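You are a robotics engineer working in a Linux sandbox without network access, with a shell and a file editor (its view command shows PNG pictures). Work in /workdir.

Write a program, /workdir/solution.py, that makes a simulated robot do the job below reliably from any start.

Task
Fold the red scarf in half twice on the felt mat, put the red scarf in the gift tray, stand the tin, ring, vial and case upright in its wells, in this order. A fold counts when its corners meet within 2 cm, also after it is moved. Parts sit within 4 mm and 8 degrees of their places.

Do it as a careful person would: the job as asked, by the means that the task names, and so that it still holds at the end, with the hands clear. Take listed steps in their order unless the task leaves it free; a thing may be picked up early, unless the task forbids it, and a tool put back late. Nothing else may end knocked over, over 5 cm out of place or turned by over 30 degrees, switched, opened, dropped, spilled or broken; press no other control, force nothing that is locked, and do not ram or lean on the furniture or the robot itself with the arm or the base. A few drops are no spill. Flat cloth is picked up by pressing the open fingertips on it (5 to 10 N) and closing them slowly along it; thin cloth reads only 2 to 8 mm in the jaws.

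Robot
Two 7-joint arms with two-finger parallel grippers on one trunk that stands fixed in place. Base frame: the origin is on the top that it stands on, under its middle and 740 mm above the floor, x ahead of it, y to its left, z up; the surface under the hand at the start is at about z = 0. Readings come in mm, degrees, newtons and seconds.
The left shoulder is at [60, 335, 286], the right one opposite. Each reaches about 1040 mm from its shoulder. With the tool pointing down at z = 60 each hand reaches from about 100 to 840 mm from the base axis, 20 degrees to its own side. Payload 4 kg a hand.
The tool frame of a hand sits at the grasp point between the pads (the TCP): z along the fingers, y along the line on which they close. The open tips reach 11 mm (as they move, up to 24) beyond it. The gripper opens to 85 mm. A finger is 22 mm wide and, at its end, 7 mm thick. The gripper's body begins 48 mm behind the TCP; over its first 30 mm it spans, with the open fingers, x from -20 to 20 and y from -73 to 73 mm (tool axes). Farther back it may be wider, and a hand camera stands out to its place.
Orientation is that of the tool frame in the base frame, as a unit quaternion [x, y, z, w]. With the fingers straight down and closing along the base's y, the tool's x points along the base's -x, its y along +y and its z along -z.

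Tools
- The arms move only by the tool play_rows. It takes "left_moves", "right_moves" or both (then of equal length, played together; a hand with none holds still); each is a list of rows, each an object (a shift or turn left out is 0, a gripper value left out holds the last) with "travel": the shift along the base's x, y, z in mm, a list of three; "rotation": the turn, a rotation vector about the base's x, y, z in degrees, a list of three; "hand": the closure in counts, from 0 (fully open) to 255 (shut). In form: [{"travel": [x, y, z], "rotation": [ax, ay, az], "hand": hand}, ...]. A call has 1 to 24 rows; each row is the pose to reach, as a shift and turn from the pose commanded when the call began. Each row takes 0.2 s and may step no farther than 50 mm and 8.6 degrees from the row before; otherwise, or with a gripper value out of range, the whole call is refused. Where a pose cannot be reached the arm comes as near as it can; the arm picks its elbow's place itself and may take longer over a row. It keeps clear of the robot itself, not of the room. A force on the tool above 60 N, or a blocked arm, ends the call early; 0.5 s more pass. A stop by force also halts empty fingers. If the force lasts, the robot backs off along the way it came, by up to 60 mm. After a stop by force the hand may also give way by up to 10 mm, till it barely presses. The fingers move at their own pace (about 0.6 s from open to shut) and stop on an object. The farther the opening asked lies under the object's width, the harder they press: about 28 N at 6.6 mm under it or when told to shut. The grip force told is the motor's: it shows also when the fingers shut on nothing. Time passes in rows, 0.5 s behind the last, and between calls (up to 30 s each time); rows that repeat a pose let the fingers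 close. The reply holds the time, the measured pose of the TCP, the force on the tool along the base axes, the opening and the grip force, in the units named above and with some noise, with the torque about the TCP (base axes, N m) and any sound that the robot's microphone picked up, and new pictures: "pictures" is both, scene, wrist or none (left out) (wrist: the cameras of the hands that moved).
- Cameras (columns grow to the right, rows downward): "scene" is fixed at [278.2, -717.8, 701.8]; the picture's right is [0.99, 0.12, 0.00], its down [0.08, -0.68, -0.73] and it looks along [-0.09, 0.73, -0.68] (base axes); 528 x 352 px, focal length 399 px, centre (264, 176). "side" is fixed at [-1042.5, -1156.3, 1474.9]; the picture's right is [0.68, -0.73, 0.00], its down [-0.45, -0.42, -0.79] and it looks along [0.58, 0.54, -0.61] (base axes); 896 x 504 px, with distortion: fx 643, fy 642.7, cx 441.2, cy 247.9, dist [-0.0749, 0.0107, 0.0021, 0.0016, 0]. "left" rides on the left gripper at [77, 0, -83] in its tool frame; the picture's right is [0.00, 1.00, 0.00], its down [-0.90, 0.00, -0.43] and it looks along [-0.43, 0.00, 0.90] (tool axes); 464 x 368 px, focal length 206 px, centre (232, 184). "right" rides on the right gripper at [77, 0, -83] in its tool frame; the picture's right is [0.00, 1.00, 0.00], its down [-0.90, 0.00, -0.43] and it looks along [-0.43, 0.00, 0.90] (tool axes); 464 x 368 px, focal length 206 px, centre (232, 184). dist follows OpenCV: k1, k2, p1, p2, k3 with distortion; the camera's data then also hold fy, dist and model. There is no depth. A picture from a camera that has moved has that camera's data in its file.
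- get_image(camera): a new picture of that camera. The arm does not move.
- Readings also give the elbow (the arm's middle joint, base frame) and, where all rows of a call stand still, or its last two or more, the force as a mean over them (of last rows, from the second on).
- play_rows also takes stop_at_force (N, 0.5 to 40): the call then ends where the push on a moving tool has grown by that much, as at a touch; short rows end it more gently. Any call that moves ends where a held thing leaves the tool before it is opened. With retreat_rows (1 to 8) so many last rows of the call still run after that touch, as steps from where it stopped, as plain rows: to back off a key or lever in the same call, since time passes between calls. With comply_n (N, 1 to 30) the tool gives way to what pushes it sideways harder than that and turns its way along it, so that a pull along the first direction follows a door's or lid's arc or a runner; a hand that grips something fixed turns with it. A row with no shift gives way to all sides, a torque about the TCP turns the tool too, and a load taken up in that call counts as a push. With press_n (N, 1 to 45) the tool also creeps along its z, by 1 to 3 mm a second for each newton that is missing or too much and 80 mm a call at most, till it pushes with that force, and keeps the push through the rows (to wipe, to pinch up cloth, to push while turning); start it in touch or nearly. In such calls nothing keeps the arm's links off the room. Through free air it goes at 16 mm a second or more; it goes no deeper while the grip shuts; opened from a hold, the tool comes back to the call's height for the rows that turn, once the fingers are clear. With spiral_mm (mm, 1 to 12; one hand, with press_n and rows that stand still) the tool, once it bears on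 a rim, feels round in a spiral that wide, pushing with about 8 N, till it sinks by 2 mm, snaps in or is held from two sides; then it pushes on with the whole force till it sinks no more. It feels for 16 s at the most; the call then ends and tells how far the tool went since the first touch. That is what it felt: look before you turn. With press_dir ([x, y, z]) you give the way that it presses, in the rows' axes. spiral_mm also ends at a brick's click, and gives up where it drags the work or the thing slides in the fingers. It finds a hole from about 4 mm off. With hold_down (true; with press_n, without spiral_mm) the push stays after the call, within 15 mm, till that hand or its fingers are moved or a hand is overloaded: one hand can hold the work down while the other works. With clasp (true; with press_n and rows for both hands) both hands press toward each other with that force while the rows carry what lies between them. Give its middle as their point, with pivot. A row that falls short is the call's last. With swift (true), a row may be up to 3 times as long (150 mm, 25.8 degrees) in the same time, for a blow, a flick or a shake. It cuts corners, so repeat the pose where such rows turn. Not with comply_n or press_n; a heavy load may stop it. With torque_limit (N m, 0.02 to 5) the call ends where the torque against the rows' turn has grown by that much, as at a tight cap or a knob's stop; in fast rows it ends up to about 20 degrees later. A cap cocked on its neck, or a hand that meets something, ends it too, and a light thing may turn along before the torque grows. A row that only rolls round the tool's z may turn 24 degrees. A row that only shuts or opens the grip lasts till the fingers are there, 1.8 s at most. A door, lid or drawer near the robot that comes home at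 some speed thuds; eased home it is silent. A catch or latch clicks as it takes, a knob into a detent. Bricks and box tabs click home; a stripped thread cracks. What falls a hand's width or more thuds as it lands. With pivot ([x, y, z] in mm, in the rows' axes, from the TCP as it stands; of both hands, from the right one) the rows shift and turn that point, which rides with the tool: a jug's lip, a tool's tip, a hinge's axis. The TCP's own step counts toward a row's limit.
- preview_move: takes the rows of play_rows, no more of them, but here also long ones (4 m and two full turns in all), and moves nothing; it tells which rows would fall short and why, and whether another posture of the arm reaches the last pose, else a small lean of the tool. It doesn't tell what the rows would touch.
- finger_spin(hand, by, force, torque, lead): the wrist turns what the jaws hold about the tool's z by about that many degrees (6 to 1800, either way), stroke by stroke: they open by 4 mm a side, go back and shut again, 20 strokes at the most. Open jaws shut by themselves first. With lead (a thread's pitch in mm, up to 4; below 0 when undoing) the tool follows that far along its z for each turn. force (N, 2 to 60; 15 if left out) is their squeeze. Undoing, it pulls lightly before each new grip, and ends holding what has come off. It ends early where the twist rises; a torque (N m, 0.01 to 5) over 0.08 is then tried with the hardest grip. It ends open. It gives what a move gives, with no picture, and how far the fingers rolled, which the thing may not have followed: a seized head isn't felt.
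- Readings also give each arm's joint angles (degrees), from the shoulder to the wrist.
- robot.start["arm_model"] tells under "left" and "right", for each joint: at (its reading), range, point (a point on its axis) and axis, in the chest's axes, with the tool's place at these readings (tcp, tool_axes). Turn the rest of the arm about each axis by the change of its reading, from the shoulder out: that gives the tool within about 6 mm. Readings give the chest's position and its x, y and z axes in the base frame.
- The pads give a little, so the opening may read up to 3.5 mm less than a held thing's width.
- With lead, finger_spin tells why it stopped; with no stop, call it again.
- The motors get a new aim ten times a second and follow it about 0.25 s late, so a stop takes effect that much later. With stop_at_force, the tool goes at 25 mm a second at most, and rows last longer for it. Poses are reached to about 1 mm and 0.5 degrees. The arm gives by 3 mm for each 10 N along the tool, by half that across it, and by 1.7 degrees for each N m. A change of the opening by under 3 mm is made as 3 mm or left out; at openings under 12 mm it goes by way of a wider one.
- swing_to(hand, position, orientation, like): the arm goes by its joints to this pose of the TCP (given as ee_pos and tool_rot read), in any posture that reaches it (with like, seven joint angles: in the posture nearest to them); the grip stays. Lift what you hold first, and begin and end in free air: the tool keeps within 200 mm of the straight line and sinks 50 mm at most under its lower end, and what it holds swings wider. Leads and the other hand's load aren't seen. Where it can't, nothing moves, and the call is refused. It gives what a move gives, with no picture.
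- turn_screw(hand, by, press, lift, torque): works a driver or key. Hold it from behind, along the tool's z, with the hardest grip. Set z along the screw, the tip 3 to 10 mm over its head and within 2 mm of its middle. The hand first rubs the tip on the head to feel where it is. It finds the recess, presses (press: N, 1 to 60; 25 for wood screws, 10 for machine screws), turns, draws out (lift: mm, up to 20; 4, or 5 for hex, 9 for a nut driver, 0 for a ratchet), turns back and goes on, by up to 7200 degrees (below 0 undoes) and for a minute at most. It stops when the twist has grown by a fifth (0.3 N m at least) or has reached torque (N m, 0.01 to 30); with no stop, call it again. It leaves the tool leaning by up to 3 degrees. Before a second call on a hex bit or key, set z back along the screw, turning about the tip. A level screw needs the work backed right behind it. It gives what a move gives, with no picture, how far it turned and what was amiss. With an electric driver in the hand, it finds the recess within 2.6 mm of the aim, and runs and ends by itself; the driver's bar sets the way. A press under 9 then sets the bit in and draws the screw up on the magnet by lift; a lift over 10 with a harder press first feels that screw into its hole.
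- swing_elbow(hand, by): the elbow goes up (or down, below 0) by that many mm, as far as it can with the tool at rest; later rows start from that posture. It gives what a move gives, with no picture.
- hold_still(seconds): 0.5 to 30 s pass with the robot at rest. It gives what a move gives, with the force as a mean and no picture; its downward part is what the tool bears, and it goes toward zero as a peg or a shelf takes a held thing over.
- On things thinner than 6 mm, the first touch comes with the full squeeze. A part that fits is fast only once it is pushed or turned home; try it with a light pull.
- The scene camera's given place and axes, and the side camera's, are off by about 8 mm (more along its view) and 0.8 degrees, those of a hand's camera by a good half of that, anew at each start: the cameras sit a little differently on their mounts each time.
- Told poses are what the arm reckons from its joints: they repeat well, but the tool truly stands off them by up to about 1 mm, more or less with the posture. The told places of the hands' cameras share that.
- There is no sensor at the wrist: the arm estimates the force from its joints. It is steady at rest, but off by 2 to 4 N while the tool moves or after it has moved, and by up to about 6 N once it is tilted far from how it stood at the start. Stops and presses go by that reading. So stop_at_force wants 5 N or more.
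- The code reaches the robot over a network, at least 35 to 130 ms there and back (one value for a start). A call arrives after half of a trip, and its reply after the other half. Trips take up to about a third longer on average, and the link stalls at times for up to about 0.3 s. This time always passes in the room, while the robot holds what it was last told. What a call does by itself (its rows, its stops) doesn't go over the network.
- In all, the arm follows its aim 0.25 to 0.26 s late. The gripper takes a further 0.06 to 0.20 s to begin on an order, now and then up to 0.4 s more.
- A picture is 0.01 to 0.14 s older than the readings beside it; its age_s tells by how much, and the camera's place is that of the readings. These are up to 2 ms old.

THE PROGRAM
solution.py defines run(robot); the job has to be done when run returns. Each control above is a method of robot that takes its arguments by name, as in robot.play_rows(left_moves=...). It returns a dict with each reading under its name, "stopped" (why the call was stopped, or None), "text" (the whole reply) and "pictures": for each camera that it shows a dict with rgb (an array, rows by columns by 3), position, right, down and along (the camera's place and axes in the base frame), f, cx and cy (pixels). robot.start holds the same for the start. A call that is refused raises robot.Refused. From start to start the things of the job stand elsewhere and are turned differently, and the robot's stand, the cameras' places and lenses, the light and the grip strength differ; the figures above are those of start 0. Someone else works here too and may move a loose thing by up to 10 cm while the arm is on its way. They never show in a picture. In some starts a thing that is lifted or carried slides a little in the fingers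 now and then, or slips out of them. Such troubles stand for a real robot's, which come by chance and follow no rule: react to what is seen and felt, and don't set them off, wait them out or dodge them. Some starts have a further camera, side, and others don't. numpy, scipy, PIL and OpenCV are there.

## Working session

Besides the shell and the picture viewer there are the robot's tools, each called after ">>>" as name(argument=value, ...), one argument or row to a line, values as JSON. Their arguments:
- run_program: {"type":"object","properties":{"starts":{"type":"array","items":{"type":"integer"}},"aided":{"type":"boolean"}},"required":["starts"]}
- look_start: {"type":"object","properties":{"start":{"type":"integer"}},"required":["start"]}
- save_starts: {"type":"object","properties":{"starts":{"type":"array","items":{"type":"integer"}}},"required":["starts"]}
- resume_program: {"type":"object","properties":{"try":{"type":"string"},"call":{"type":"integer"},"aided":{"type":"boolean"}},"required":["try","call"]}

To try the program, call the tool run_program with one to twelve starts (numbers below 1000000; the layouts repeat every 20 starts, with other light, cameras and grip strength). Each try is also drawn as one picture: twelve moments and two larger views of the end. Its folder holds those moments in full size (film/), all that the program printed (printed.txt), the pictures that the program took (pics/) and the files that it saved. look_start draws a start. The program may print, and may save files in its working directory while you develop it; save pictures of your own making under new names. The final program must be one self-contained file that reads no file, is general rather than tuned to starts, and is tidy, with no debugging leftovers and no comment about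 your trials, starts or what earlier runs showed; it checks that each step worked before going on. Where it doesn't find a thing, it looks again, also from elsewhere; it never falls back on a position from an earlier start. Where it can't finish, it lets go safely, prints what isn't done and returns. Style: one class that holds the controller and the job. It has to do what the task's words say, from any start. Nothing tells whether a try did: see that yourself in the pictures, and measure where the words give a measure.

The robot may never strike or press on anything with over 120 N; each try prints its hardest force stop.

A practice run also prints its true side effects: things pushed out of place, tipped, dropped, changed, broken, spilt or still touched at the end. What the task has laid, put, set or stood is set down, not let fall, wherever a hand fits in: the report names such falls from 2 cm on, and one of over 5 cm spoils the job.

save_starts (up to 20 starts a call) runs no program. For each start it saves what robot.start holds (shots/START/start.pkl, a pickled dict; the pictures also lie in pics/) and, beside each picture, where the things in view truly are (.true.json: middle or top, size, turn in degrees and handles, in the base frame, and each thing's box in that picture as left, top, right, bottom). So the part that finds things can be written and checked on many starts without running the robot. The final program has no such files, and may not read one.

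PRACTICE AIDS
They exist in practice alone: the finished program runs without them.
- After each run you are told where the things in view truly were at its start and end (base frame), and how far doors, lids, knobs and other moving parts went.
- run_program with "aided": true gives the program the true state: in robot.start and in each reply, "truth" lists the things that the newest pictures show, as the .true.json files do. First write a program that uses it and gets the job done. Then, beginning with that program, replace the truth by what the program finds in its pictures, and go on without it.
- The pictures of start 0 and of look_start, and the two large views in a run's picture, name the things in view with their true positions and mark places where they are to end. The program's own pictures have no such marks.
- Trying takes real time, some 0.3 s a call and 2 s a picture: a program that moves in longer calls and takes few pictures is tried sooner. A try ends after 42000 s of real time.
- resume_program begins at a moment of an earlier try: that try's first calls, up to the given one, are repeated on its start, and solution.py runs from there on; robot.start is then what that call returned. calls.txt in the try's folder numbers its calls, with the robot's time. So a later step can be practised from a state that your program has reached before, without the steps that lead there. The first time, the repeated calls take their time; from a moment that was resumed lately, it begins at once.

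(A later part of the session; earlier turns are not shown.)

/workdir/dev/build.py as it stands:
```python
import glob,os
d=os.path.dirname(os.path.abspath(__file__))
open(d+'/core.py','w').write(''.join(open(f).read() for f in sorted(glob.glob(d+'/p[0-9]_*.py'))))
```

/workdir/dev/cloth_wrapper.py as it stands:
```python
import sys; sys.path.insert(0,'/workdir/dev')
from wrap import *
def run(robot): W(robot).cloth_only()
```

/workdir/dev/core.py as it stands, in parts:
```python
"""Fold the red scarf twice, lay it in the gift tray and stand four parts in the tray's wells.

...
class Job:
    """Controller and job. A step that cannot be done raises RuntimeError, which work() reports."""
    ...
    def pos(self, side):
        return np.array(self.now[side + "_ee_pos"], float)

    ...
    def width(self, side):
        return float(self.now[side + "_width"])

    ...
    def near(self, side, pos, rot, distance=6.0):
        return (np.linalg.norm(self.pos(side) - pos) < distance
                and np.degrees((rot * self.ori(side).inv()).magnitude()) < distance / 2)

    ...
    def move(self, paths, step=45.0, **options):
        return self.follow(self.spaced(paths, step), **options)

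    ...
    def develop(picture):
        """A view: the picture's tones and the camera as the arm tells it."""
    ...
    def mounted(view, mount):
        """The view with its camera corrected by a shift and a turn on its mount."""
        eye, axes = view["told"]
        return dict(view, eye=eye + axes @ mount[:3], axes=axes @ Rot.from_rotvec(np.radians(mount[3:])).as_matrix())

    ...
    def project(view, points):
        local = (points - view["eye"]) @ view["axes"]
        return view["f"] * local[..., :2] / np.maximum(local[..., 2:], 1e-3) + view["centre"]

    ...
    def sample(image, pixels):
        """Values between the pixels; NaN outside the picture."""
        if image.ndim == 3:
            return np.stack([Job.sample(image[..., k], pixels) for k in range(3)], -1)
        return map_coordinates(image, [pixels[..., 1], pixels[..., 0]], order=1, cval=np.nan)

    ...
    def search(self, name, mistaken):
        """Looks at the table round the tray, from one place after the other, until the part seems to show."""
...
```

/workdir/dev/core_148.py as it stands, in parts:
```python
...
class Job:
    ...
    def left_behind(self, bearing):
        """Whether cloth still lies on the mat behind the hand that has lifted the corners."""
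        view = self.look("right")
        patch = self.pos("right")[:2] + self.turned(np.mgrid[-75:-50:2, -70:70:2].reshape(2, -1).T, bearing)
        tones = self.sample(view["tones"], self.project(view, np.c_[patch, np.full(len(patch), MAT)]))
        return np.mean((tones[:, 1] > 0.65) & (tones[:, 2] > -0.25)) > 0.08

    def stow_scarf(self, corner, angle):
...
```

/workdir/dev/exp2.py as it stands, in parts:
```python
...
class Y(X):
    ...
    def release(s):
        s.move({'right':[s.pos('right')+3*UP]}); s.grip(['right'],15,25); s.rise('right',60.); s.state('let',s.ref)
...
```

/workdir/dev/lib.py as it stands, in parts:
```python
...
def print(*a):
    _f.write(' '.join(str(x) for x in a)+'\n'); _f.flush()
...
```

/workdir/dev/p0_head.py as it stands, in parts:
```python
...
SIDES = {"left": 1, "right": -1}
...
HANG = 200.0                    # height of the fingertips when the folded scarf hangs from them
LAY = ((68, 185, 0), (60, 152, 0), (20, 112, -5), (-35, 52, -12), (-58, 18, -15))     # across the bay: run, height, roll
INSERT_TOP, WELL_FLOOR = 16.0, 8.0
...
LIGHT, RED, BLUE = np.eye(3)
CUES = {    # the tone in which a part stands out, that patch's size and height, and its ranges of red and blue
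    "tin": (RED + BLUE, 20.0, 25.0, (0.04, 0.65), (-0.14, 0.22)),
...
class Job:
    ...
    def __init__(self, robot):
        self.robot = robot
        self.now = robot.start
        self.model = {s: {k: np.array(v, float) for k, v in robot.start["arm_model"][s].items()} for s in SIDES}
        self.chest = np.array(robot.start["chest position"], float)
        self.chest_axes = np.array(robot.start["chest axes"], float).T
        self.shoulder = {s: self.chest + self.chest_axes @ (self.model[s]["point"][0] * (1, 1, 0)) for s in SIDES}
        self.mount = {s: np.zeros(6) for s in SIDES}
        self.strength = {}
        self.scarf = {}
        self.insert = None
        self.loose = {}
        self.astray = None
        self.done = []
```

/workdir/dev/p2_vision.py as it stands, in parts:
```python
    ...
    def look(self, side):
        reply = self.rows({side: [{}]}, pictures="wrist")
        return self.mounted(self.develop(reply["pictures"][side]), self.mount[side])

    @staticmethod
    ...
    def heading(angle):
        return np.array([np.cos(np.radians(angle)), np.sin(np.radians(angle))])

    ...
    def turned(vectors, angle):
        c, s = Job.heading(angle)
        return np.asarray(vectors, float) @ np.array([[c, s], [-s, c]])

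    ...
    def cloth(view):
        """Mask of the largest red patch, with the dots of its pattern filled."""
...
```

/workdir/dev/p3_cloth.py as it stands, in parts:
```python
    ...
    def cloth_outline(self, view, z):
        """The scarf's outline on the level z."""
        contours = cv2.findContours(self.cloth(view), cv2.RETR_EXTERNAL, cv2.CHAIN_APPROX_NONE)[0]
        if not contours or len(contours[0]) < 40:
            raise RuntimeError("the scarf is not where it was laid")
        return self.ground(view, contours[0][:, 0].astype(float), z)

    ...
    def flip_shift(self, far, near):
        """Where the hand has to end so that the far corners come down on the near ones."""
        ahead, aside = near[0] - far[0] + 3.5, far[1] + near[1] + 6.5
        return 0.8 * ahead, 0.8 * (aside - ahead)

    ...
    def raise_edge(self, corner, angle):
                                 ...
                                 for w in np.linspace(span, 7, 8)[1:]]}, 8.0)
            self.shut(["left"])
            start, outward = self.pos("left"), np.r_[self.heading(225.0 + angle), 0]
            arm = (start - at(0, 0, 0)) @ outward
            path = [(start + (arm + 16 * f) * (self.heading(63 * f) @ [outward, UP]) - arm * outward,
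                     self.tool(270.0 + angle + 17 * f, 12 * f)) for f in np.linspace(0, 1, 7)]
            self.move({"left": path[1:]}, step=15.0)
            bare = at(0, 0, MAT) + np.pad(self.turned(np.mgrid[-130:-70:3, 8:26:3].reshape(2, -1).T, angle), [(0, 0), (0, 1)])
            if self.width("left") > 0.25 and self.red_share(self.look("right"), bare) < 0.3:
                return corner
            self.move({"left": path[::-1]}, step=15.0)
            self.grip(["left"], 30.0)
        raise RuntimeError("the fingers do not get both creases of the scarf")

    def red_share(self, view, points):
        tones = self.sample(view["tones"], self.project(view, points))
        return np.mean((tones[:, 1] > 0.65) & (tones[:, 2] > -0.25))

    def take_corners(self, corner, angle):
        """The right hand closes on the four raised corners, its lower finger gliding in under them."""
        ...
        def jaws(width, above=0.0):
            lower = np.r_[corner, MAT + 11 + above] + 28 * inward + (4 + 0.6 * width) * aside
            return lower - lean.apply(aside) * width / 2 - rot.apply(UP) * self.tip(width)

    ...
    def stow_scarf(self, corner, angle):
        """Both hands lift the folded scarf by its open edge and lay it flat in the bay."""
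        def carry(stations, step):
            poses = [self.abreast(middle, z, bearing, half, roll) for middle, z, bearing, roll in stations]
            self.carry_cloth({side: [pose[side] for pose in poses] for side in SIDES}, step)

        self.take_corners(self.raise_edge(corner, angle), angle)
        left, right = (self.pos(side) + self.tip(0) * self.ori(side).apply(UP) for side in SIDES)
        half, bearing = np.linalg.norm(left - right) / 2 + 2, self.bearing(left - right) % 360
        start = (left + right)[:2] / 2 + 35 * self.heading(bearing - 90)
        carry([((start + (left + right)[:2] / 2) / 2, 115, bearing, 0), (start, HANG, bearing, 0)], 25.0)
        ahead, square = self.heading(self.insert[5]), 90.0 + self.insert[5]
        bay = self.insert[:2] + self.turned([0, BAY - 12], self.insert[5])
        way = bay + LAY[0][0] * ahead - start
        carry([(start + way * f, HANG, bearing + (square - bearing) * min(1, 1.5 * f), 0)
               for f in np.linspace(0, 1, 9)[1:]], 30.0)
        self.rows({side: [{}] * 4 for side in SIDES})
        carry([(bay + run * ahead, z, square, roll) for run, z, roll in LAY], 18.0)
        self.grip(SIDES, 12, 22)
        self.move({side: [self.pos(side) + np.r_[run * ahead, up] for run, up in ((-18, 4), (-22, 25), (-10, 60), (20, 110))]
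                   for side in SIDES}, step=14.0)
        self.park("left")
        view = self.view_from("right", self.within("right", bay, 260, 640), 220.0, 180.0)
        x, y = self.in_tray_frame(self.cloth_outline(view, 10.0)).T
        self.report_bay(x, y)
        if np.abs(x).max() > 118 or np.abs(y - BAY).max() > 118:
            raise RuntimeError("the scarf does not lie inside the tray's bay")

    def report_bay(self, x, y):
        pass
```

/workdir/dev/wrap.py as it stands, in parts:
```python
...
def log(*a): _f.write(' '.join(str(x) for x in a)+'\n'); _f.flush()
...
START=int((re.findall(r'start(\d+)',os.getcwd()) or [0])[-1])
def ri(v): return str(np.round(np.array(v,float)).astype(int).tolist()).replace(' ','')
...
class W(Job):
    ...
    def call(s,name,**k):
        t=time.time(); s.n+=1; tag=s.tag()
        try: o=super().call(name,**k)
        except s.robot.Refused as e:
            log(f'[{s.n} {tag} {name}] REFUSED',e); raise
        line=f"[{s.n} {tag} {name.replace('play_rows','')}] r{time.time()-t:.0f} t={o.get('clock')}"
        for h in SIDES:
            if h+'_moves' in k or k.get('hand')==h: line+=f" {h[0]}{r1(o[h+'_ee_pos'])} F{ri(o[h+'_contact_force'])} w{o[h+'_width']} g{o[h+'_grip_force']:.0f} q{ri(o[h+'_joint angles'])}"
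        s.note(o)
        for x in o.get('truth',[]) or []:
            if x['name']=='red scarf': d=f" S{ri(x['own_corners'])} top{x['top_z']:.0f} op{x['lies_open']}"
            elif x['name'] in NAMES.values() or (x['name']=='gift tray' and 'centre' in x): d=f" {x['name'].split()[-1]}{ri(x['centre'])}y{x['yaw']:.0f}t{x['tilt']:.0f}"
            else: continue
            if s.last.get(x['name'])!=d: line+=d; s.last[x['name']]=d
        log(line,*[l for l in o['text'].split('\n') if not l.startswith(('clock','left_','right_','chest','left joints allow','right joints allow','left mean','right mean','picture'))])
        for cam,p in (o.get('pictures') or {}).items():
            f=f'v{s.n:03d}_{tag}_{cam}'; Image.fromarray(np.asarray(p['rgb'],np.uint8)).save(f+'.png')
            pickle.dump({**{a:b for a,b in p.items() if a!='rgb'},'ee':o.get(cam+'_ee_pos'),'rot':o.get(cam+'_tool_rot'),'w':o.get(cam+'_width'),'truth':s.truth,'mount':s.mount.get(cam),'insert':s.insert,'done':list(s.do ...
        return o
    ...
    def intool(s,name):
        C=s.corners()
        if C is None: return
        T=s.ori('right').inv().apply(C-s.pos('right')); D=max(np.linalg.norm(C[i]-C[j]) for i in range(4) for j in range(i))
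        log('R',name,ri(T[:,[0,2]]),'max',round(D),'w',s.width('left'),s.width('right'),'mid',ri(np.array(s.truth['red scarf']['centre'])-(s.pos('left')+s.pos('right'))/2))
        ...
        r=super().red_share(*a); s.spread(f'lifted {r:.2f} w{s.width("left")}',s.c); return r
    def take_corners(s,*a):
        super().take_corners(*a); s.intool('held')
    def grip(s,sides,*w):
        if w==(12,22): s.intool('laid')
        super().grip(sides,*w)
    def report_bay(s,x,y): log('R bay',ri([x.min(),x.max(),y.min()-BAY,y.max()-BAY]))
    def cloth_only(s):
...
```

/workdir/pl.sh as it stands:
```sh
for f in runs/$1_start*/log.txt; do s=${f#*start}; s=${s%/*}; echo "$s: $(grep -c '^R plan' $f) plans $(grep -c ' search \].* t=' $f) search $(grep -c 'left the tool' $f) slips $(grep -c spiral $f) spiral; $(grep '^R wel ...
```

View /tmp/s.png

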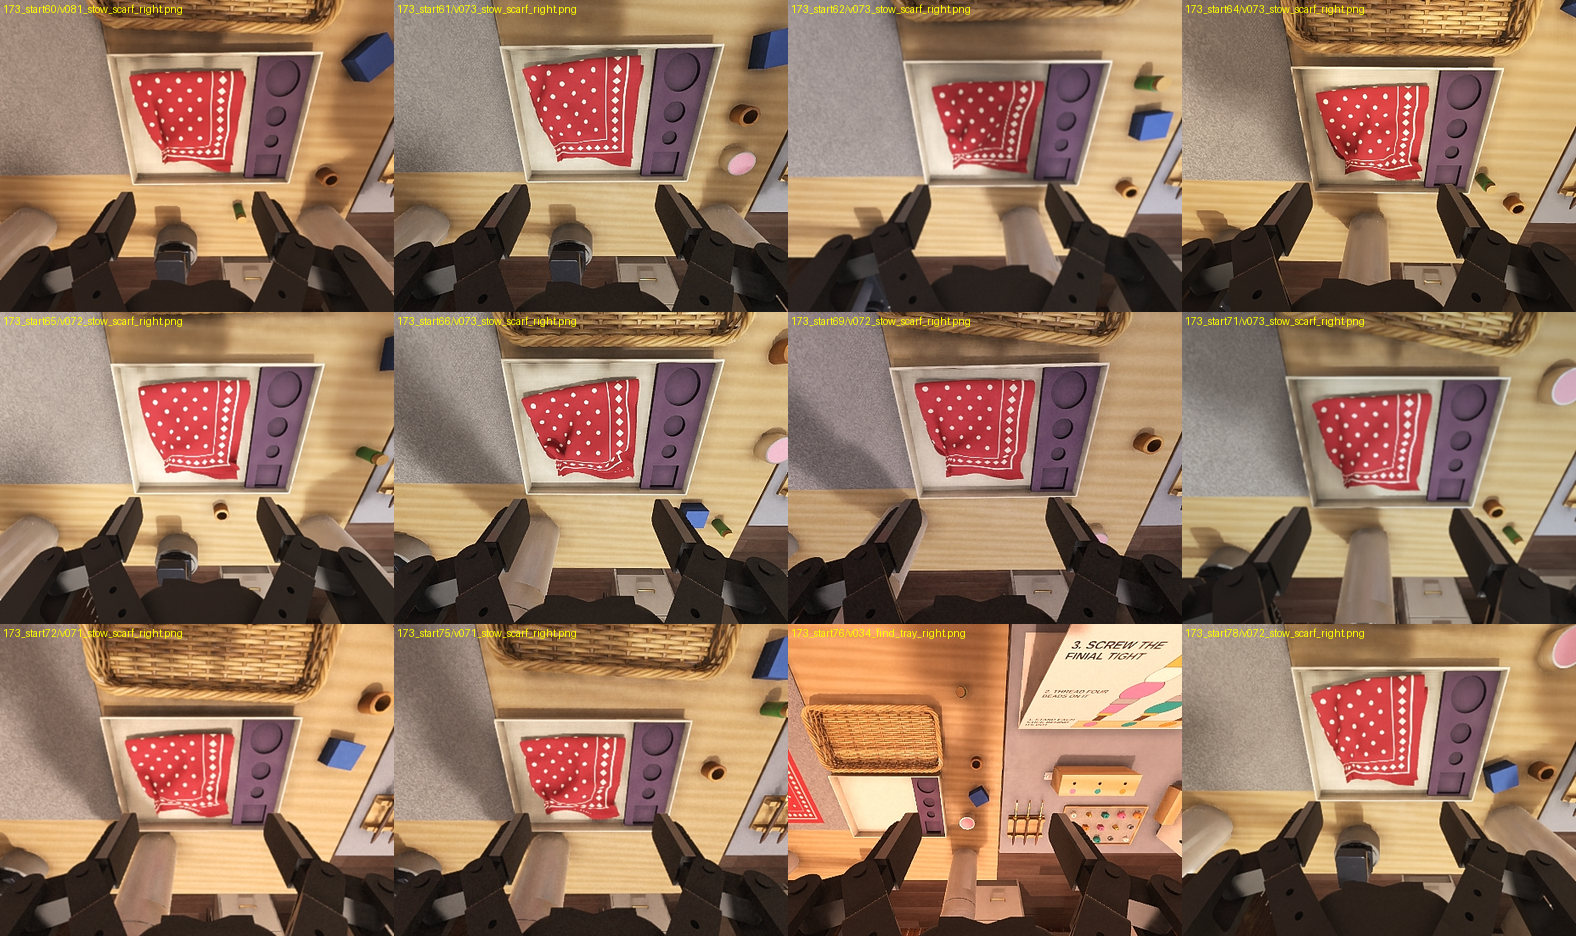

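```bash
cd /workdir
cd dev && python3 - <<'E'
import pickle,glob,numpy as np,cv2
from PIL import Image
from core import *
def load(f):
    d=pickle.load(open(f,'rb')); d['rgb']=np.array(Image.open(f[:-3]+'png')); return d,Job.mounted(Job.develop(d),np.zeros(6))
def tone(v,pts): return np.nanmedian(Job.sample(v['tones'],Job.project(v,pts)),0)
rows=[]
for r in ('173','148','109','057'):
  for d0 in sorted(glob.glob(f'../runs/{r}_start*')):
    fs=sorted(glob.glob(d0+'/v*survey_right.pkl'))
    if not fs or (r=='148' and glob.glob(d0.replace('148','173'))): continue
    d,v=load(fs[0]); T=d['truth']
    if 'red scarf' not in T or 'gift tray' not in T: continue
    c=np.array(T['red scarf']['centre'],float); tr=np.array(T['gift tray']['centre'],float)
    g=np.mgrid[-1:1:12j,-1:1:6j].reshape(2,-1).T
    P=lambda m,s,z: np.c_[m+g*s,np.full(len(g),z)]
    mat=tone(v,P(c[:2]+[60,-225],[200,25],3)); ins=tone(v,P(tr[:2]+[0,-75],[90,3],16)); bay=tone(v,P(tr[:2]+[20,40],[60,60],4)); red=tone(v,P(c[:2]+[0,-172],[150,2],3))
    rows.append(np.r_[int(d0.split('start')[1]),mat,ins[1:],bay,red[1:]])
R=np.array(rows); R=R[np.argsort(R[:,2]-R[:,3])]
np.set_printoptions(precision=2,suppress=True,linewidth=150)
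print('start mat(L,R,B) ins(R,B) bay(L,R,B) red(R,B)'); print(R[[0,1,2,len(R)//2,-5,-4,-3,-2,-1]]); print(np.nanmedian(R,0),len(R))
print('ins-mat',np.nanpercentile(R[:,4:6]-R[:,2:4],[0,10,50,90,100],axis=0).T); print('ins',np.nanpercentile(R[:,4:6],[0,10,50,90,100],axis=0).T)
E
```

```text
start mat(L,R,B) ins(R,B) bay(L,R,B) red(R,B)
[[49.    4.91 -0.01  0.03  0.22  0.33  5.43 -0.05 -0.01  0.98  0.16]
 [33.    4.98  0.04  0.01  0.26  0.28  5.56  0.   -0.01  1.07  0.15]
 [70.    5.14  0.03 -0.03  0.23  0.22  5.56 -0.   -0.    0.96  0.09]
 [39.    4.95  0.12 -0.05  0.3   0.19  5.56  0.   -0.    1.07  0.04]
 [60.    5.02  0.15 -0.12  0.39  0.15  5.5   0.04 -0.11  1.08 -0.03]
 [36.    4.92  0.13 -0.14  0.37  0.13  5.43  0.08 -0.13  0.7  -0.1 ]
 [64.    4.69  0.15 -0.15  0.34  0.14  5.46  0.06 -0.1   1.21 -0.01]
 [72.    4.67  0.19 -0.12  0.36  0.15  5.48  0.07 -0.1   1.16 -0.02]
 [76.    5.12  0.29 -0.18  0.53  0.09  5.48  0.03 -0.18  1.09 -0.11]]
[55.    4.91  0.11 -0.07  0.31  0.2   5.48  0.03 -0.07  1.07  0.03] 39
ins-mat [[0.03 0.17 0.2  0.23 0.24]
 [0.05 0.19 0.28 0.29 0.3 ]]
ins [[ 0.14  0.22  0.31  0.37  0.53]
 [-0.06  0.09  0.2   0.26  0.33]]
```

```bash
cd /workdir && python3 - <<'E'
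p='dev/p2_vision.py'; t=open(p).read()
t=t.replace('''        reply = self.rows({side: [{}]}, pictures="wrist")
        return self.mounted(self.develop(reply["pictures"][side]), self.mount[side])
''','''        view = self.develop(self.rows({side: [{}]}, pictures="wrist")["pictures"][side])
        if side not in self.cast:
            self.learn_cast(side, view)
        view["tones"] -= self.cast.get(side, 0.0)
        return self.mounted(view, self.mount[side])

    def learn_cast(self, side, view):
        """Takes the colour cast of a camera and the light from the felt round the scarf, once that shows."""
        scarf = self.cloth(view)
        felt = cv2.dilate(scarf, np.ones((25, 25), np.uint8)) > cv2.dilate(scarf, np.ones((9, 9), np.uint8))
        if scarf.sum() > 3000:
            self.cast[side] = (np.median(view["tones"][felt], 0) - FELT) * (RED + BLUE)
''')
open(p,'w').write(t)
p='dev/p0_head.py'; t=open(p).read()
t=t.replace('''CUES = {''','''FELT = 0.11 * RED - 0.07 * BLUE         # the mat's colour, to which all pictures are balanced
CUES = {''')
t=t.replace("        self.strength = {}\n","        self.cast = {}\n        self.strength = {}\n")
t=t.replace("(-58, 18, -15))","(-60, 15, -15))")
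open(p,'w').write(t)
p='dev/p3_cloth.py'; t=open(p).read()
t=t.replace("near[0] - far[0] + 3.5, far[1] + near[1] + 6.5","near[0] - far[0] + 8.5, far[1] + near[1]")
t=t.replace('''        """Where the hand has to end so that the far corners come down on the near ones."""''','''        """Where the hand has to end so that the far corners come down just past the near ones: lifting draws them in."""''')
t=t.replace('''            if self.width("left") > 0.25 and self.red_share(self.look("right"), bare) < 0.3:
                return corner
''','''            view = self.look("right")
            if self.width("left") > 0.25 and self.red_share(view, bare) < 0.3:
                outline = self.cloth_outline(view, 13.0)
                return outline[np.argmax(outline @ self.heading(angle - 45))]
''')
t=t.replace("+ 28 * inward + (4 + 0.6 * width) * aside","+ 29 * inward + 0.6 * width * aside")
t=t.replace('''        self.grip(SIDES, 12, 22)
        self.move({side: [self.pos(side) + np.r_[run * ahead, up] for run, up in ((-18, 4), (-22, 25), (-10, 60), (20, 110))]
                   for side in SIDES}, step=14.0)
''','''        self.release(ahead)
''')
t=t.replace('''    def report_bay(''','''    def release(self, ahead):
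        self.grip(SIDES, 12, 22)
        self.move({side: [self.pos(side) + np.r_[run * ahead, up] for run, up in ((-18, 4), (-22, 25), (-10, 60), (20, 110))]
                   for side in SIDES}, step=14.0)

    def report_bay(''')
open(p,'w').write(t)
p='dev/wrap.py'; t=open(p).read()
t=t.replace('''    def take_corners(s,*a):
''','''    def take_corners(s,*a):
        log('R lifted tip',ri(a[0]-s.c))
''')
t=t.replace('''    def grip(s,sides,*w):
        if w==(12,22): s.intool('laid')
        super().grip(sides,*w)
''','''    def release(s,ahead):
        s.intool(f'laid v{START%2}')
        if START%2==0: return super().release(ahead)
        side=s.turned(ahead,90); go=lambda h,W,step=14.: s.move({h:[s.pos(h)+np.r_[a*ahead+b*side,up] for a,b,up in W]},step=step)
        s.grip(['left'],12,26); go('left',((-4,12,3),(-4,16,30),(15,40,110)))
        go('right',((-5,-9,-2),),4.); s.grip(['right'],12,22); go('right',((-14,-4,2),(-16,-4,25),(-5,0,60),(25,0,110)))
''')
t=t.replace("'insert':s.insert,","'cast':s.cast.get(cam),'insert':s.insert,")
open(p,'w').write(t)
E
python3 dev/build.py
python3 - <<'E'
import re,glob
for f in sorted(glob.glob('/workdir/runs/1[04][98]_start*/log.txt')+glob.glob('/workdir/runs/05[67]_start*/log.txt')):
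    L=open(f).read().split('\n'); ins=None; name=None; out=[]
    for i,l in enumerate(L):
        m=re.match(r'R wells \[([^,]+),([^,]+)',l)
        if m: ins=(float(m[1]),float(m[2]))
        m=re.match(r'R plan (\w+)',l)
        if m: name=m[1]
        if name and 'left the tool' in l:
            tag=l.split()[1]; z=re.search(r'r\[[^,]+,[^,]+,([^\]]+)\]',l)[1]
            for l2 in L[i:i+12]:
                m=re.search(name+r'\[(-?\d+),(-?\d+),(-?\d+)\]y-?\d+t(\d+)',l2)
                if m and l2.startswith('['): out.append(f"{name}:{tag[:4]} ({int(m[1])-ins[0]:.0f},{int(m[2])-ins[1]:.0f},{m[3]})t{m[4]}"); break
            else: out.append(f'{name}:{tag[:4]} ?')
    if out: print(f.split('/')[3],'; '.join(out))
E
```

```text
056_start9 case:pick ?
057_start24 ring:carr (-111,-136,13)t0; case:in_h ?
057_start33 ring:carr ?
109_start51 ring:pick (-207,-71,15)t6
109_start59 tin:carr (-15,-83,13)t0; ring:carr ?
148_start60 tin:carr (-135,-32,15)t177
148_start62 tin:carr (232,-126,13)t0
148_start64 tin:in_h (305,-142,13)t0
148_start71 ring:carr ?
```

```bash
cd /workdir; sh pl.sh 148 | cut -c1-200; grep -E '^R (seated|wells|plan)' runs/148_start70/log.txt | head -12; grep -nE '^R (seated|wells|plan|in_hand)| seat \]| pick \]' runs/148_start62/log.txt | sed 's/q\[[^]]*\]//; s/ S\[.*op0...//' | cut -c1-190 | head -28
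```

```text
60: 1 plans 14 search 2 slips 0 spiral; [292.0,-183.8,0.1] [292.3,-183.7,0.1] tin-[-209,-33,-8]t180 R FAIL RuntimeError: the tin is not in sight
61: 4 plans 3 search 1 slips 0 spiral; [292.4,-184.9,0.0] [294.3,-187.7,0.4] tin+[1,0,0]t0 ring+[0,-1,0]t0 vial+[0,0,0]t0 case+[0,0,0]t0 
62: 2 plans 19 search 2 slips 0 spiral; [293.0,-384.2,-0.0] [293.1,-384.2,-0.1] tin-[1,1,4]t10 R FAIL RuntimeError: the tin is not in sight
63: 4 plans 10 search 0 slips 0 spiral; [292.6,-183.8,-0.1] [292.8,-183.5,0.2] tin+[0,1,0]t0 ring+[0,1,0]t0 vial+[0,1,0]t0 case+[1,0,0]t0 
64: 5 plans 3 search 4 slips 0 spiral; [292.3,-483.9,-0.1] [292.7,-484.7,0.1] tin+[1,1,0]t0 ring+[0,1,0]t0 
65: 4 plans 8 search 1 slips 0 spiral; [292.7,-183.3,-0.1] [294.0,-183.1,0.2] tin+[1,1,0]t0 ring+[0,1,0]t0 vial+[0,2,0]t0 case+[0,1,0]t0 
66: 0 plans 0 search 1 slips 0 spiral;   R FAIL RuntimeError: the fingers do not get all layers of the scarf
67: 4 plans 6 search 0 slips 0 spiral; [291.4,-184.3,0.1] [291.7,-185.5,0.3] tin+[-1,1,0]t0 ring+[-2,1,0]t0 vial+[0,1,0]t0 case+[-1,1,0]t0 
68: 5 plans 3 search 1 slips 0 spiral; [292.0,-185.0,-0.1] [292.6,-186.6,0.3] tin+[0,0,0]t0 ring+[0,0,0]t0 vial+[0,0,0]t0 case+[1,0,0]t0 
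69: 4 plans 3 search 1 slips 0 spiral; [242.9,-634.3,0.1] [243.1,-634.5,0.5] tin+[2,1,0]t0 ring+[0,0,0]t0 vial+[2,0,0]t0 case+[0,0,0]t0 
70: 27 plans 228 search 0 slips 0 spiral; [291.6,-184.2,0.0] [292.3,-185.4,0.2] tin+[0,1,0]t0 vial+[0,1,0]t0 [408 approach swing_to] REFUSED it found no way there; nothing moved
[411 approach swing_to] REFUSED it found no way there; nothing moved
[414 approach swing_to] REFUSED it found no way there; nothing moved
[416 approach swing_to] REFUSED it found no way there; nothing moved
[418 approach swing_to] REFUSED it found no way there; nothing moved
R FAIL RuntimeError: the ring is not in sight
71: 5 plans 6 search 2 slips 0 spiral; [292.8,-484.8,-0.2] [292.9,-486.1,0.0] tin+[0,0,0]t0 ring+[0,0,0]t180 vial+[0,0,0]t0 case+[-1,2,0]t0 
R wells [291.6,-184.2,0.0]
R plan tin [593,-300] [270,180,0]
R seated tin seen [-0.1,1.4,1.5] 0.99 true [0.3,1.1,0.5] tilt 0
R wells [291.7,-185.8,-0.2] tin+[0,1,0]t0
R plan ring [356,-286] [270,180,0]
R seated tin seen [-0.1,0.3,0.9] 0.99 true [0.2,-0.1,0.5] tilt 0
R seated ring seen [-0.2,-0.3,3.1] 0.99 true [0.7,-0.9,0.0] tilt 0
R wells [291.8,-185.1,0.2] tin+[0,1,0]t0 ring+[0,0,0]t0
R plan vial [112,-227] [255,180,27]
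R seated tin seen [-0.1,0.4,1.1] 0.99 true [0.7,0.1,0.5] tilt 0
R seated ring seen [-0.0,0.0,3.7] 0.97 true [0.2,-0.7,0.0] tilt 0
R seated vial seen [1.0,0.8,0.4] 0.96 true [1.2,0.5,0.0] tilt 0
92:R wells [293.0,-384.2,-0.0]
96:R plan tin [547,-532] [270,180,0]
103:[87 pick ] r1 t=180.6 r[545.6,-533.4,80.5] F[0,2,-1] w66.5 g0 
104:[88 pick ] r3 t=183.2 r[546.6,-533.2,30.1] F[0,2,-1] w66.5 g0 
105:[89 pick ] r2 t=184.1 r[546.4,-533.1,29.9] F[0,2,0] w49.2 g18  tin[546,-533,13]y-56t0
106:[90 pick ] r2 t=185.5 r[545.7,-533.4,74.7] F[0,-1,1] w49.2 g18  tin[545,-533,57]y-56t0
108:R in_hand tin seen [0.0,0.0,0.3] 0.87 true [-0.9,0.2,-0.3] tilt 0
118:R seated tin seen [-1.7,-3.1,1.7] 0.06 true [157.8,-125.8,-7.5] tilt 0
119:R wells [293.2,-384.2,0.0] tin-[159,-125,-8]t0
123:R plan tin [527,-510] [270,180,0]
130:[108 pick ] r1 t=209.8 r[526.0,-510.9,80.5] F[-1,3,1] w66.5 g0 
131:[109 pick ] r2 t=212.4 r[525.4,-509.9,30.0] F[1,2,0] w66.5 g0 
132:[110 pick ] r2 t=213.7 r[525.5,-510.0,30.3] F[1,2,0] w49.9 g18 
133:[111 pick ] r2 t=215.1 r[525.6,-510.9,74.4] F[-1,2,0] w49.9 g18  tin[525,-511,57]y-68t0
135:R in_hand tin seen [0.0,0.0,-0.3] 0.94 true [-0.5,0.2,-0.1] tilt 0
138:[115 seat ] r1 t=220.8 r[367.4,-384.2,66.9] F[1,0,-1] w49.9 g18  tin[367,-384,49]y-158t0
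140:R in_hand tin seen [0.0,0.0,-1.2] 0.83 true [0.6,0.1,0.3] tilt 0
141:[117 seat ] r2 t=222.8 r[367.7,-384.0,51.6] F[2,1,0] w49.9 g17  tin[367,-384,34]y-158t1
142:[118 seat ] r6 t=224.9 r[367.3,-384.2,42.0] F[-1,0,0] w49.9 g18  tin[367,-384,24]y-158t10 stopped in row 8 (right hand): the force on the tool changed by as much as was asked; the comman
143:[119 seat ] r1 t=226.1 r[368.2,-382.5,41.9] F[-1,1,-1] w54.7 g0 
144:[120 seat ] r1 t=227.8 r[367.4,-382.7,78.4] F[0,1,0] w54.7 g0 
150:R seated tin seen [-1.1,0.2,4.8] 0.95 true [-0.1,0.3,3.5] tilt 10
151:R wells [293.1,-384.2,-0.1] tin-[1,1,4]t10
```

```bash
cd /workdir && wc -l dev/p*.py dev/core.py dev/wrap.py && cat dev/p0_head.py dev/p1_motion.py
```

```text
    72 dev/p0_head.py
   187 dev/p1_motion.py
   276 dev/p2_vision.py
   309 dev/p3_cloth.py
   253 dev/p4_parts.py
    11 dev/pin.py
  1097 dev/core.py
   104 dev/wrap.py
  2309 total
"""Fold the red scarf twice, lay it in the gift tray and stand four parts in the tray's wells.

Lengths are in mm, angles in degrees, forces in newtons, all in the base frame unless said otherwise.
A hand's yaw is 0 with its camera toward -x and its jaws closing along y; its tilt leans it toward its camera.
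The pose of a thing is (x, y, z of its foot, roll, pitch, yaw).
"""
import cv2
import numpy as np
from scipy.ndimage import map_coordinates, maximum_filter
from scipy.optimize import least_squares
from scipy.spatial.transform import Rotation as Rot

SIDES = {"left": 1, "right": -1}
UP = np.array([0.0, 0.0, 1.0])
DOWN = Rot.from_quat([0, 1, 0, 0])
WRIST = 309.0                   # from the TCP back to the wrist's centre
NEAR, FAR = 258.0, 712.0        # distances of the wrist from the shoulder at which the arm works well

SCARF, MAT = 360.0, 3.5         # side of the scarf, height at which it lies
PINCH, HALF = 164.5, 162.0      # from the scarf's middle to each hand when it pinches, and when it carries
FLIP = (    # the second fold's arc about the middle of the first crease: bearing, elevation, radius, roll of the hand
    (89, 15, 163, 1), (85, 27, 163, 4), (76, 38, 165, 12), (62, 44, 167, 24), (42, 45, 172, 39), (20, 44, 180, 49),
    (0, 43, 187, 52), (-17, 42, 191, 42), (-32, 38, 194, 34), (-45, 34, 195, 24), (-55, 28, 194, 17),
    (-64, 22, 188, 12), (-73, 17, 177, 8), (-90, 7, 163, 0))
LEAD = 25.0                     # the hand turns this far ahead of that arc, so that the inner layer comes along
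SPAN, BIAS = 32.0, 5.0          # opening of the jaws for that pinch, and their turn against the edge
HANG = 200.0                    # height of the fingertips when the folded scarf hangs from them
LAY = ((68, 185, 0), (60, 152, 0), (20, 112, -5), (-35, 52, -12), (-60, 15, -15))     # across the bay: run, height, roll
INSERT_TOP, WELL_FLOOR = 16.0, 8.0
BAY = 147.0                     # from the row of wells to the middle of the tray's free bay
PARTS = {                       # width, height, place of the well along the row; in the order of the task
    "tin": (50.0, 25.0, 74.0),
    "ring": (32.0, 26.0, 16.5),
    "vial": (23.0, 42.0, -27.5),
    "case": (44.0, 29.0, -77.0),
}
OPEN_BY = 16.0                  # the jaws come down this much wider than the part
HOVERS = (110.0, 55.0)          # heights over the grasp from which a part is looked at
CARRY = 44.0                    # least height of a carried part's foot

# Pictures are read in three tones: log brightness, log red over green and log blue over green.
LIGHT, RED, BLUE = np.eye(3)
FELT = 0.11 * RED - 0.07 * BLUE         # the mat's colour, to which all pictures are balanced
CUES = {    # the tone in which a part stands out, that patch's size and height, and its ranges of red and blue
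    "tin": (RED + BLUE, 20.0, 25.0, (0.04, 0.65), (-0.14, 0.22)),
    "ring": (-LIGHT, 9.0, 26.0, (0.11, 1.2), (-1.3, -0.08)),
    "vial": (-RED - 0.5 * BLUE, 8.0, 24.0, (-1.0, 0.15), (-1.5, -0.2)),
    "case": (BLUE - RED, 24.0, 22.0, (-0.8, -0.04), (0.15, 1.2)),
}
LIKELY = 0.42                   # share of a part's edges that must show from afar, to go and look closer
SURE = {"tin": 0.45, "ring": 0.7, "vial": 0.48, "case": 0.62}       # the share that must show from close by


class Job:
    """Controller and job. A step that cannot be done raises RuntimeError, which work() reports."""

    def __init__(self, robot):
        self.robot = robot
        self.now = robot.start
        self.model = {s: {k: np.array(v, float) for k, v in robot.start["arm_model"][s].items()} for s in SIDES}
        self.chest = np.array(robot.start["chest position"], float)
        self.chest_axes = np.array(robot.start["chest axes"], float).T
        self.shoulder = {s: self.chest + self.chest_axes @ (self.model[s]["point"][0] * (1, 1, 0)) for s in SIDES}
        self.mount = {s: np.zeros(6) for s in SIDES}
        self.cast = {}
        self.strength = {}
        self.scarf = {}
        self.insert = None
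        self.loose = {}
        self.astray = None
        self.done = []

    # ------------------------------------------------------------------ readings and kinematics

    def call(self, name, **args):
        self.now = getattr(self.robot, name)(**args)
        return self.now

    def pos(self, side):
        return np.array(self.now[side + "_ee_pos"], float)

    def ori(self, side):
        return Rot.from_quat(self.now[side + "_tool_rot"])

    def width(self, side):
        return float(self.now[side + "_width"])

    @staticmethod
    def tool(yaw, tilt=0.0):
        return Rot.from_euler("z", yaw, degrees=True) * DOWN * Rot.from_euler("y", -tilt, degrees=True)

    @staticmethod
    def counts(width):
        return int(round(np.clip(255 * (1 - width / 85.0), 0, 255)))

    @staticmethod
    def tip(width):
        """How far the fingertips reach beyond the TCP at this opening."""
        return 24.0 - 13.0 * (width / 85.0) ** 2

    def wrist(self, side, pos, rot):
        """The wrist's centre, seen from the shoulder."""
        return pos - WRIST * rot.apply(UP) - self.shoulder[side]

    def strain(self, side, pos, rot):
        """How far the wrist would be outside the room in which the arm works well."""
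        reach = self.wrist(side, pos, rot)
        distance = np.linalg.norm(reach)
        return max(0.0, NEAR - distance, distance - FAR, 190.0 - np.linalg.norm(reach[:2]))

    def leaning(self, side, pos, yaw, toward=None):
        """The pose at pos that leans no more than its reach asks, along the arm or along the bearing given."""
        pos = np.array(pos, float)
        toward = self.bearing(pos - self.shoulder[side]) if toward is None else toward
        hinge = np.r_[self.heading(toward + 90), 0]
        turns = [Rot.from_rotvec(hinge * np.radians(lean)) * self.tool(yaw) for lean in sorted(range(-36, 37), key=abs)]
        return pos, min(turns, key=lambda rot: self.strain(side, pos, rot))

    def within(self, side, point, least, most):
        """The point, shifted along the arm until it lies between these distances from the shoulder."""
        out = point - self.shoulder[side][:2]
        return point + out * (np.clip(np.linalg.norm(out), least, most) / np.linalg.norm(out) - 1)

    def chain(self, side, joints):
        """TCP, tool axes, and a point and the axis of each joint."""
        model = self.model[side]
        turn, shift = self.chest_axes, self.chest
        points, axes = np.empty((7, 3)), np.empty((7, 3))
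        steps = Rot.from_rotvec(model["axis"] * np.radians(joints - model["at"])[:, None]).as_matrix()
        for i in range(7):
            points[i] = turn @ model["point"][i] + shift
            axes[i] = turn @ model["axis"][i]
            turn = turn @ steps[i]
            shift = points[i] - turn @ model["point"][i]
        return turn @ model["tcp"] + shift, turn @ model["tool_axes"].T, points, axes

    def posture(self, side, pos, rot):
        """Joint angles that reach a pose with the elbow up, or None."""
        model, goal = self.model[side], rot.as_matrix()
        low, high = model["range"].T + np.array([[1.5], [-1.5]])
        joints = np.array([self.bearing(self.wrist(side, pos, rot)) * np.sign(model["axis"][0][2]), 25, 0, 100, 0, 55, 0])
        _, facing, _, axes = self.chain(side, joints)
        twist = Rot.from_matrix(goal @ facing.T).as_quat()
        joints[6] = (np.degrees(2 * np.arctan2(twist[:3] @ axes[6], twist[3])) + 180) % 360 - 180
        for step in range(60):
            joints = np.clip(joints, low, high)
            tcp, facing, points, axes = self.chain(side, joints)
            error = np.r_[(pos - tcp) / 300.0, Rot.from_matrix(goal @ facing.T).as_rotvec()]
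            if step > 5 and np.abs(error).max() < 2e-3:
                return joints
            jacobian = np.vstack([np.cross(axes, tcp - points).T / 300.0, axes.T])
            inverse = jacobian.T @ np.linalg.inv(jacobian @ jacobian.T + 2e-3 * np.eye(6))
            upright = -0.3 * np.radians(joints) * (np.arange(7) == 2) * (step < 25)
            change = inverse @ error + upright - inverse @ (jacobian @ upright)
            joints = joints + np.degrees(change * min(1.0, 0.4 / max(np.abs(change).max(), 1e-9)))
        return None

    def stance(self, side, pos, rot):
        """A pose as the wrist's radius and bearing about the shoulder, height, unwrapped yaw and the hand's lean."""
        reach = self.wrist(side, pos, rot)
        _, _, z, w = (DOWN.inv() * rot).as_quat()
        bearing = self.bearing(reach)
        yaw = bearing + (-np.degrees(2 * np.arctan2(z, w)) - bearing) % 360
        lean = np.degrees((self.tool(yaw).inv() * rot).as_rotvec())
        return np.r_[np.linalg.norm(reach[:2]), bearing, pos[2], yaw, lean[:2]]

    def from_stance(self, side, stance):
        radius, bearing, z, yaw = stance[:4]
        rot = self.tool(yaw) * Rot.from_rotvec(np.radians(np.r_[stance[4:], 0]))
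        return np.r_[self.shoulder[side][:2] + radius * self.heading(bearing) + WRIST * rot.apply(UP)[:2], z], rot

    # ------------------------------------------------------------------ moving

    def rows(self, rows, **options):
        return self.call("play_rows", **{side + "_moves": r for side, r in rows.items()}, **options)

    def grip(self, sides, *widths):
        self.rows({side: [{"hand": self.counts(w)} for w in widths] for side in sides})

    def spaced(self, paths, step):
        """Rows of poses through the waypoints of each hand; a waypoint is a position or (position, rotation)."""
        last = {side: (self.pos(side), self.ori(side)) for side in paths}
        rows = []
        for waypoints in zip(*paths.values()):
            goal = {s: w if isinstance(w, tuple) else (w, last[s][1]) for s, w in zip(paths, waypoints)}
            legs = {s: (goal[s][0] - last[s][0], (goal[s][1] * last[s][1].inv()).as_rotvec()) for s in paths}
            count = max(1, *(int(np.ceil(max(np.linalg.norm(shift) / step, np.degrees(np.linalg.norm(turn)) / 8.0)))
                             for shift, turn in legs.values()))
            rows += [{s: (last[s][0] + f * shift, Rot.from_rotvec(f * turn) * last[s][1])
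                      for s, (shift, turn) in legs.items()} for f in np.arange(1, count + 1) / count]
            last = goal
        return rows

    def near(self, side, pos, rot, distance=6.0):
        return (np.linalg.norm(self.pos(side) - pos) < distance
                and np.degrees((rot * self.ori(side).inv()).magnitude()) < distance / 2)

    def follow(self, rows, grip=None, **options):
        """Plays rows of poses; tells whether the hands got through them."""
        hand = {} if grip is None else {"hand": self.counts(grip)}
        while rows:
            batch, rows = rows[:24], rows[24:]
            moves = {}
            for side in batch[0]:
                here, back = self.pos(side), self.ori(side).inv()
                moves[side] = [{"travel": (row[side][0] - here).tolist(),
                                "rotation": np.degrees((row[side][1] * back).as_rotvec()).tolist(), **hand}
                               for row in batch]
            if self.rows(moves, **options)["stopped"] or not all(self.near(s, *p, 8.0) for s, p in batch[-1].items()):
                return False
            rows = rows and self.spaced({side: [row[side] for row in rows] for side in rows[0]}, 49.0)
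        return True

    def move(self, paths, step=45.0, **options):
        return self.follow(self.spaced(paths, step), **options)

    def swing(self, side, pos, rot):
        """Goes by the joints, to an elbow-up posture where there is one."""
        like = self.posture(side, pos, rot)
        try:
            self.call("swing_to", hand=side, position=pos.tolist(), orientation=rot.as_quat().tolist(),
                      **({} if like is None else {"like": like.tolist()}))
        except self.robot.Refused:
            return False
        return self.near(side, pos, rot)

    def orbit(self, side, pos, rot, step=40.0):
        """Poses round the shoulder, the way that keeps the wrist within its reach and its range of turn."""
        start, end = self.stance(side, self.pos(side), self.ori(side)), self.stance(side, pos, rot)
        span = end - start
        length = np.linalg.norm([span[0], np.radians(span[1]) * max(start[0], end[0]), span[2]])
        count = int(max(length / step, np.linalg.norm(span[3:]) / 7.5)) + 1
        return [self.from_stance(side, start + span * (k + 1) / count) for k in range(count)]

    def travel(self, side, pos, rot, **options):
        """Takes an empty hand through free air."""
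        if self.move({side: self.orbit(side, pos, rot)}, step=48.0, **options):
            return True
        self.rise(side, 200.0)
        return (self.swing(side, np.r_[pos[:2], max(pos[2], 160.0)], rot)
                and self.move({side: [(pos, rot)]}, **options))

    def rise(self, side, z, **options):
        if self.pos(side)[2] < z - 3:
            self.move({side: [np.r_[self.pos(side)[:2], z]]}, **options)

    def view_from(self, side, point, z, yaw):
        """A view from a pose in free air, or None where the hand does not get there."""
        if self.travel(side, *self.leaning(side, np.r_[point, z], yaw), grip=85.0):
            return self.look(side)
        return None

    def park(self, side):
        """Takes a hand up and over to its own side of the scarf."""
        sign = SIDES[side]
        aside = sign * max(335.0, sign * self.scarf[side][1] + 200.0)
        if not self.travel(side, *self.leaning(side, [350.0, aside, 360.0], 180.0), grip=85.0):
            raise RuntimeError(f"the {side} hand cannot get out of the way")
```

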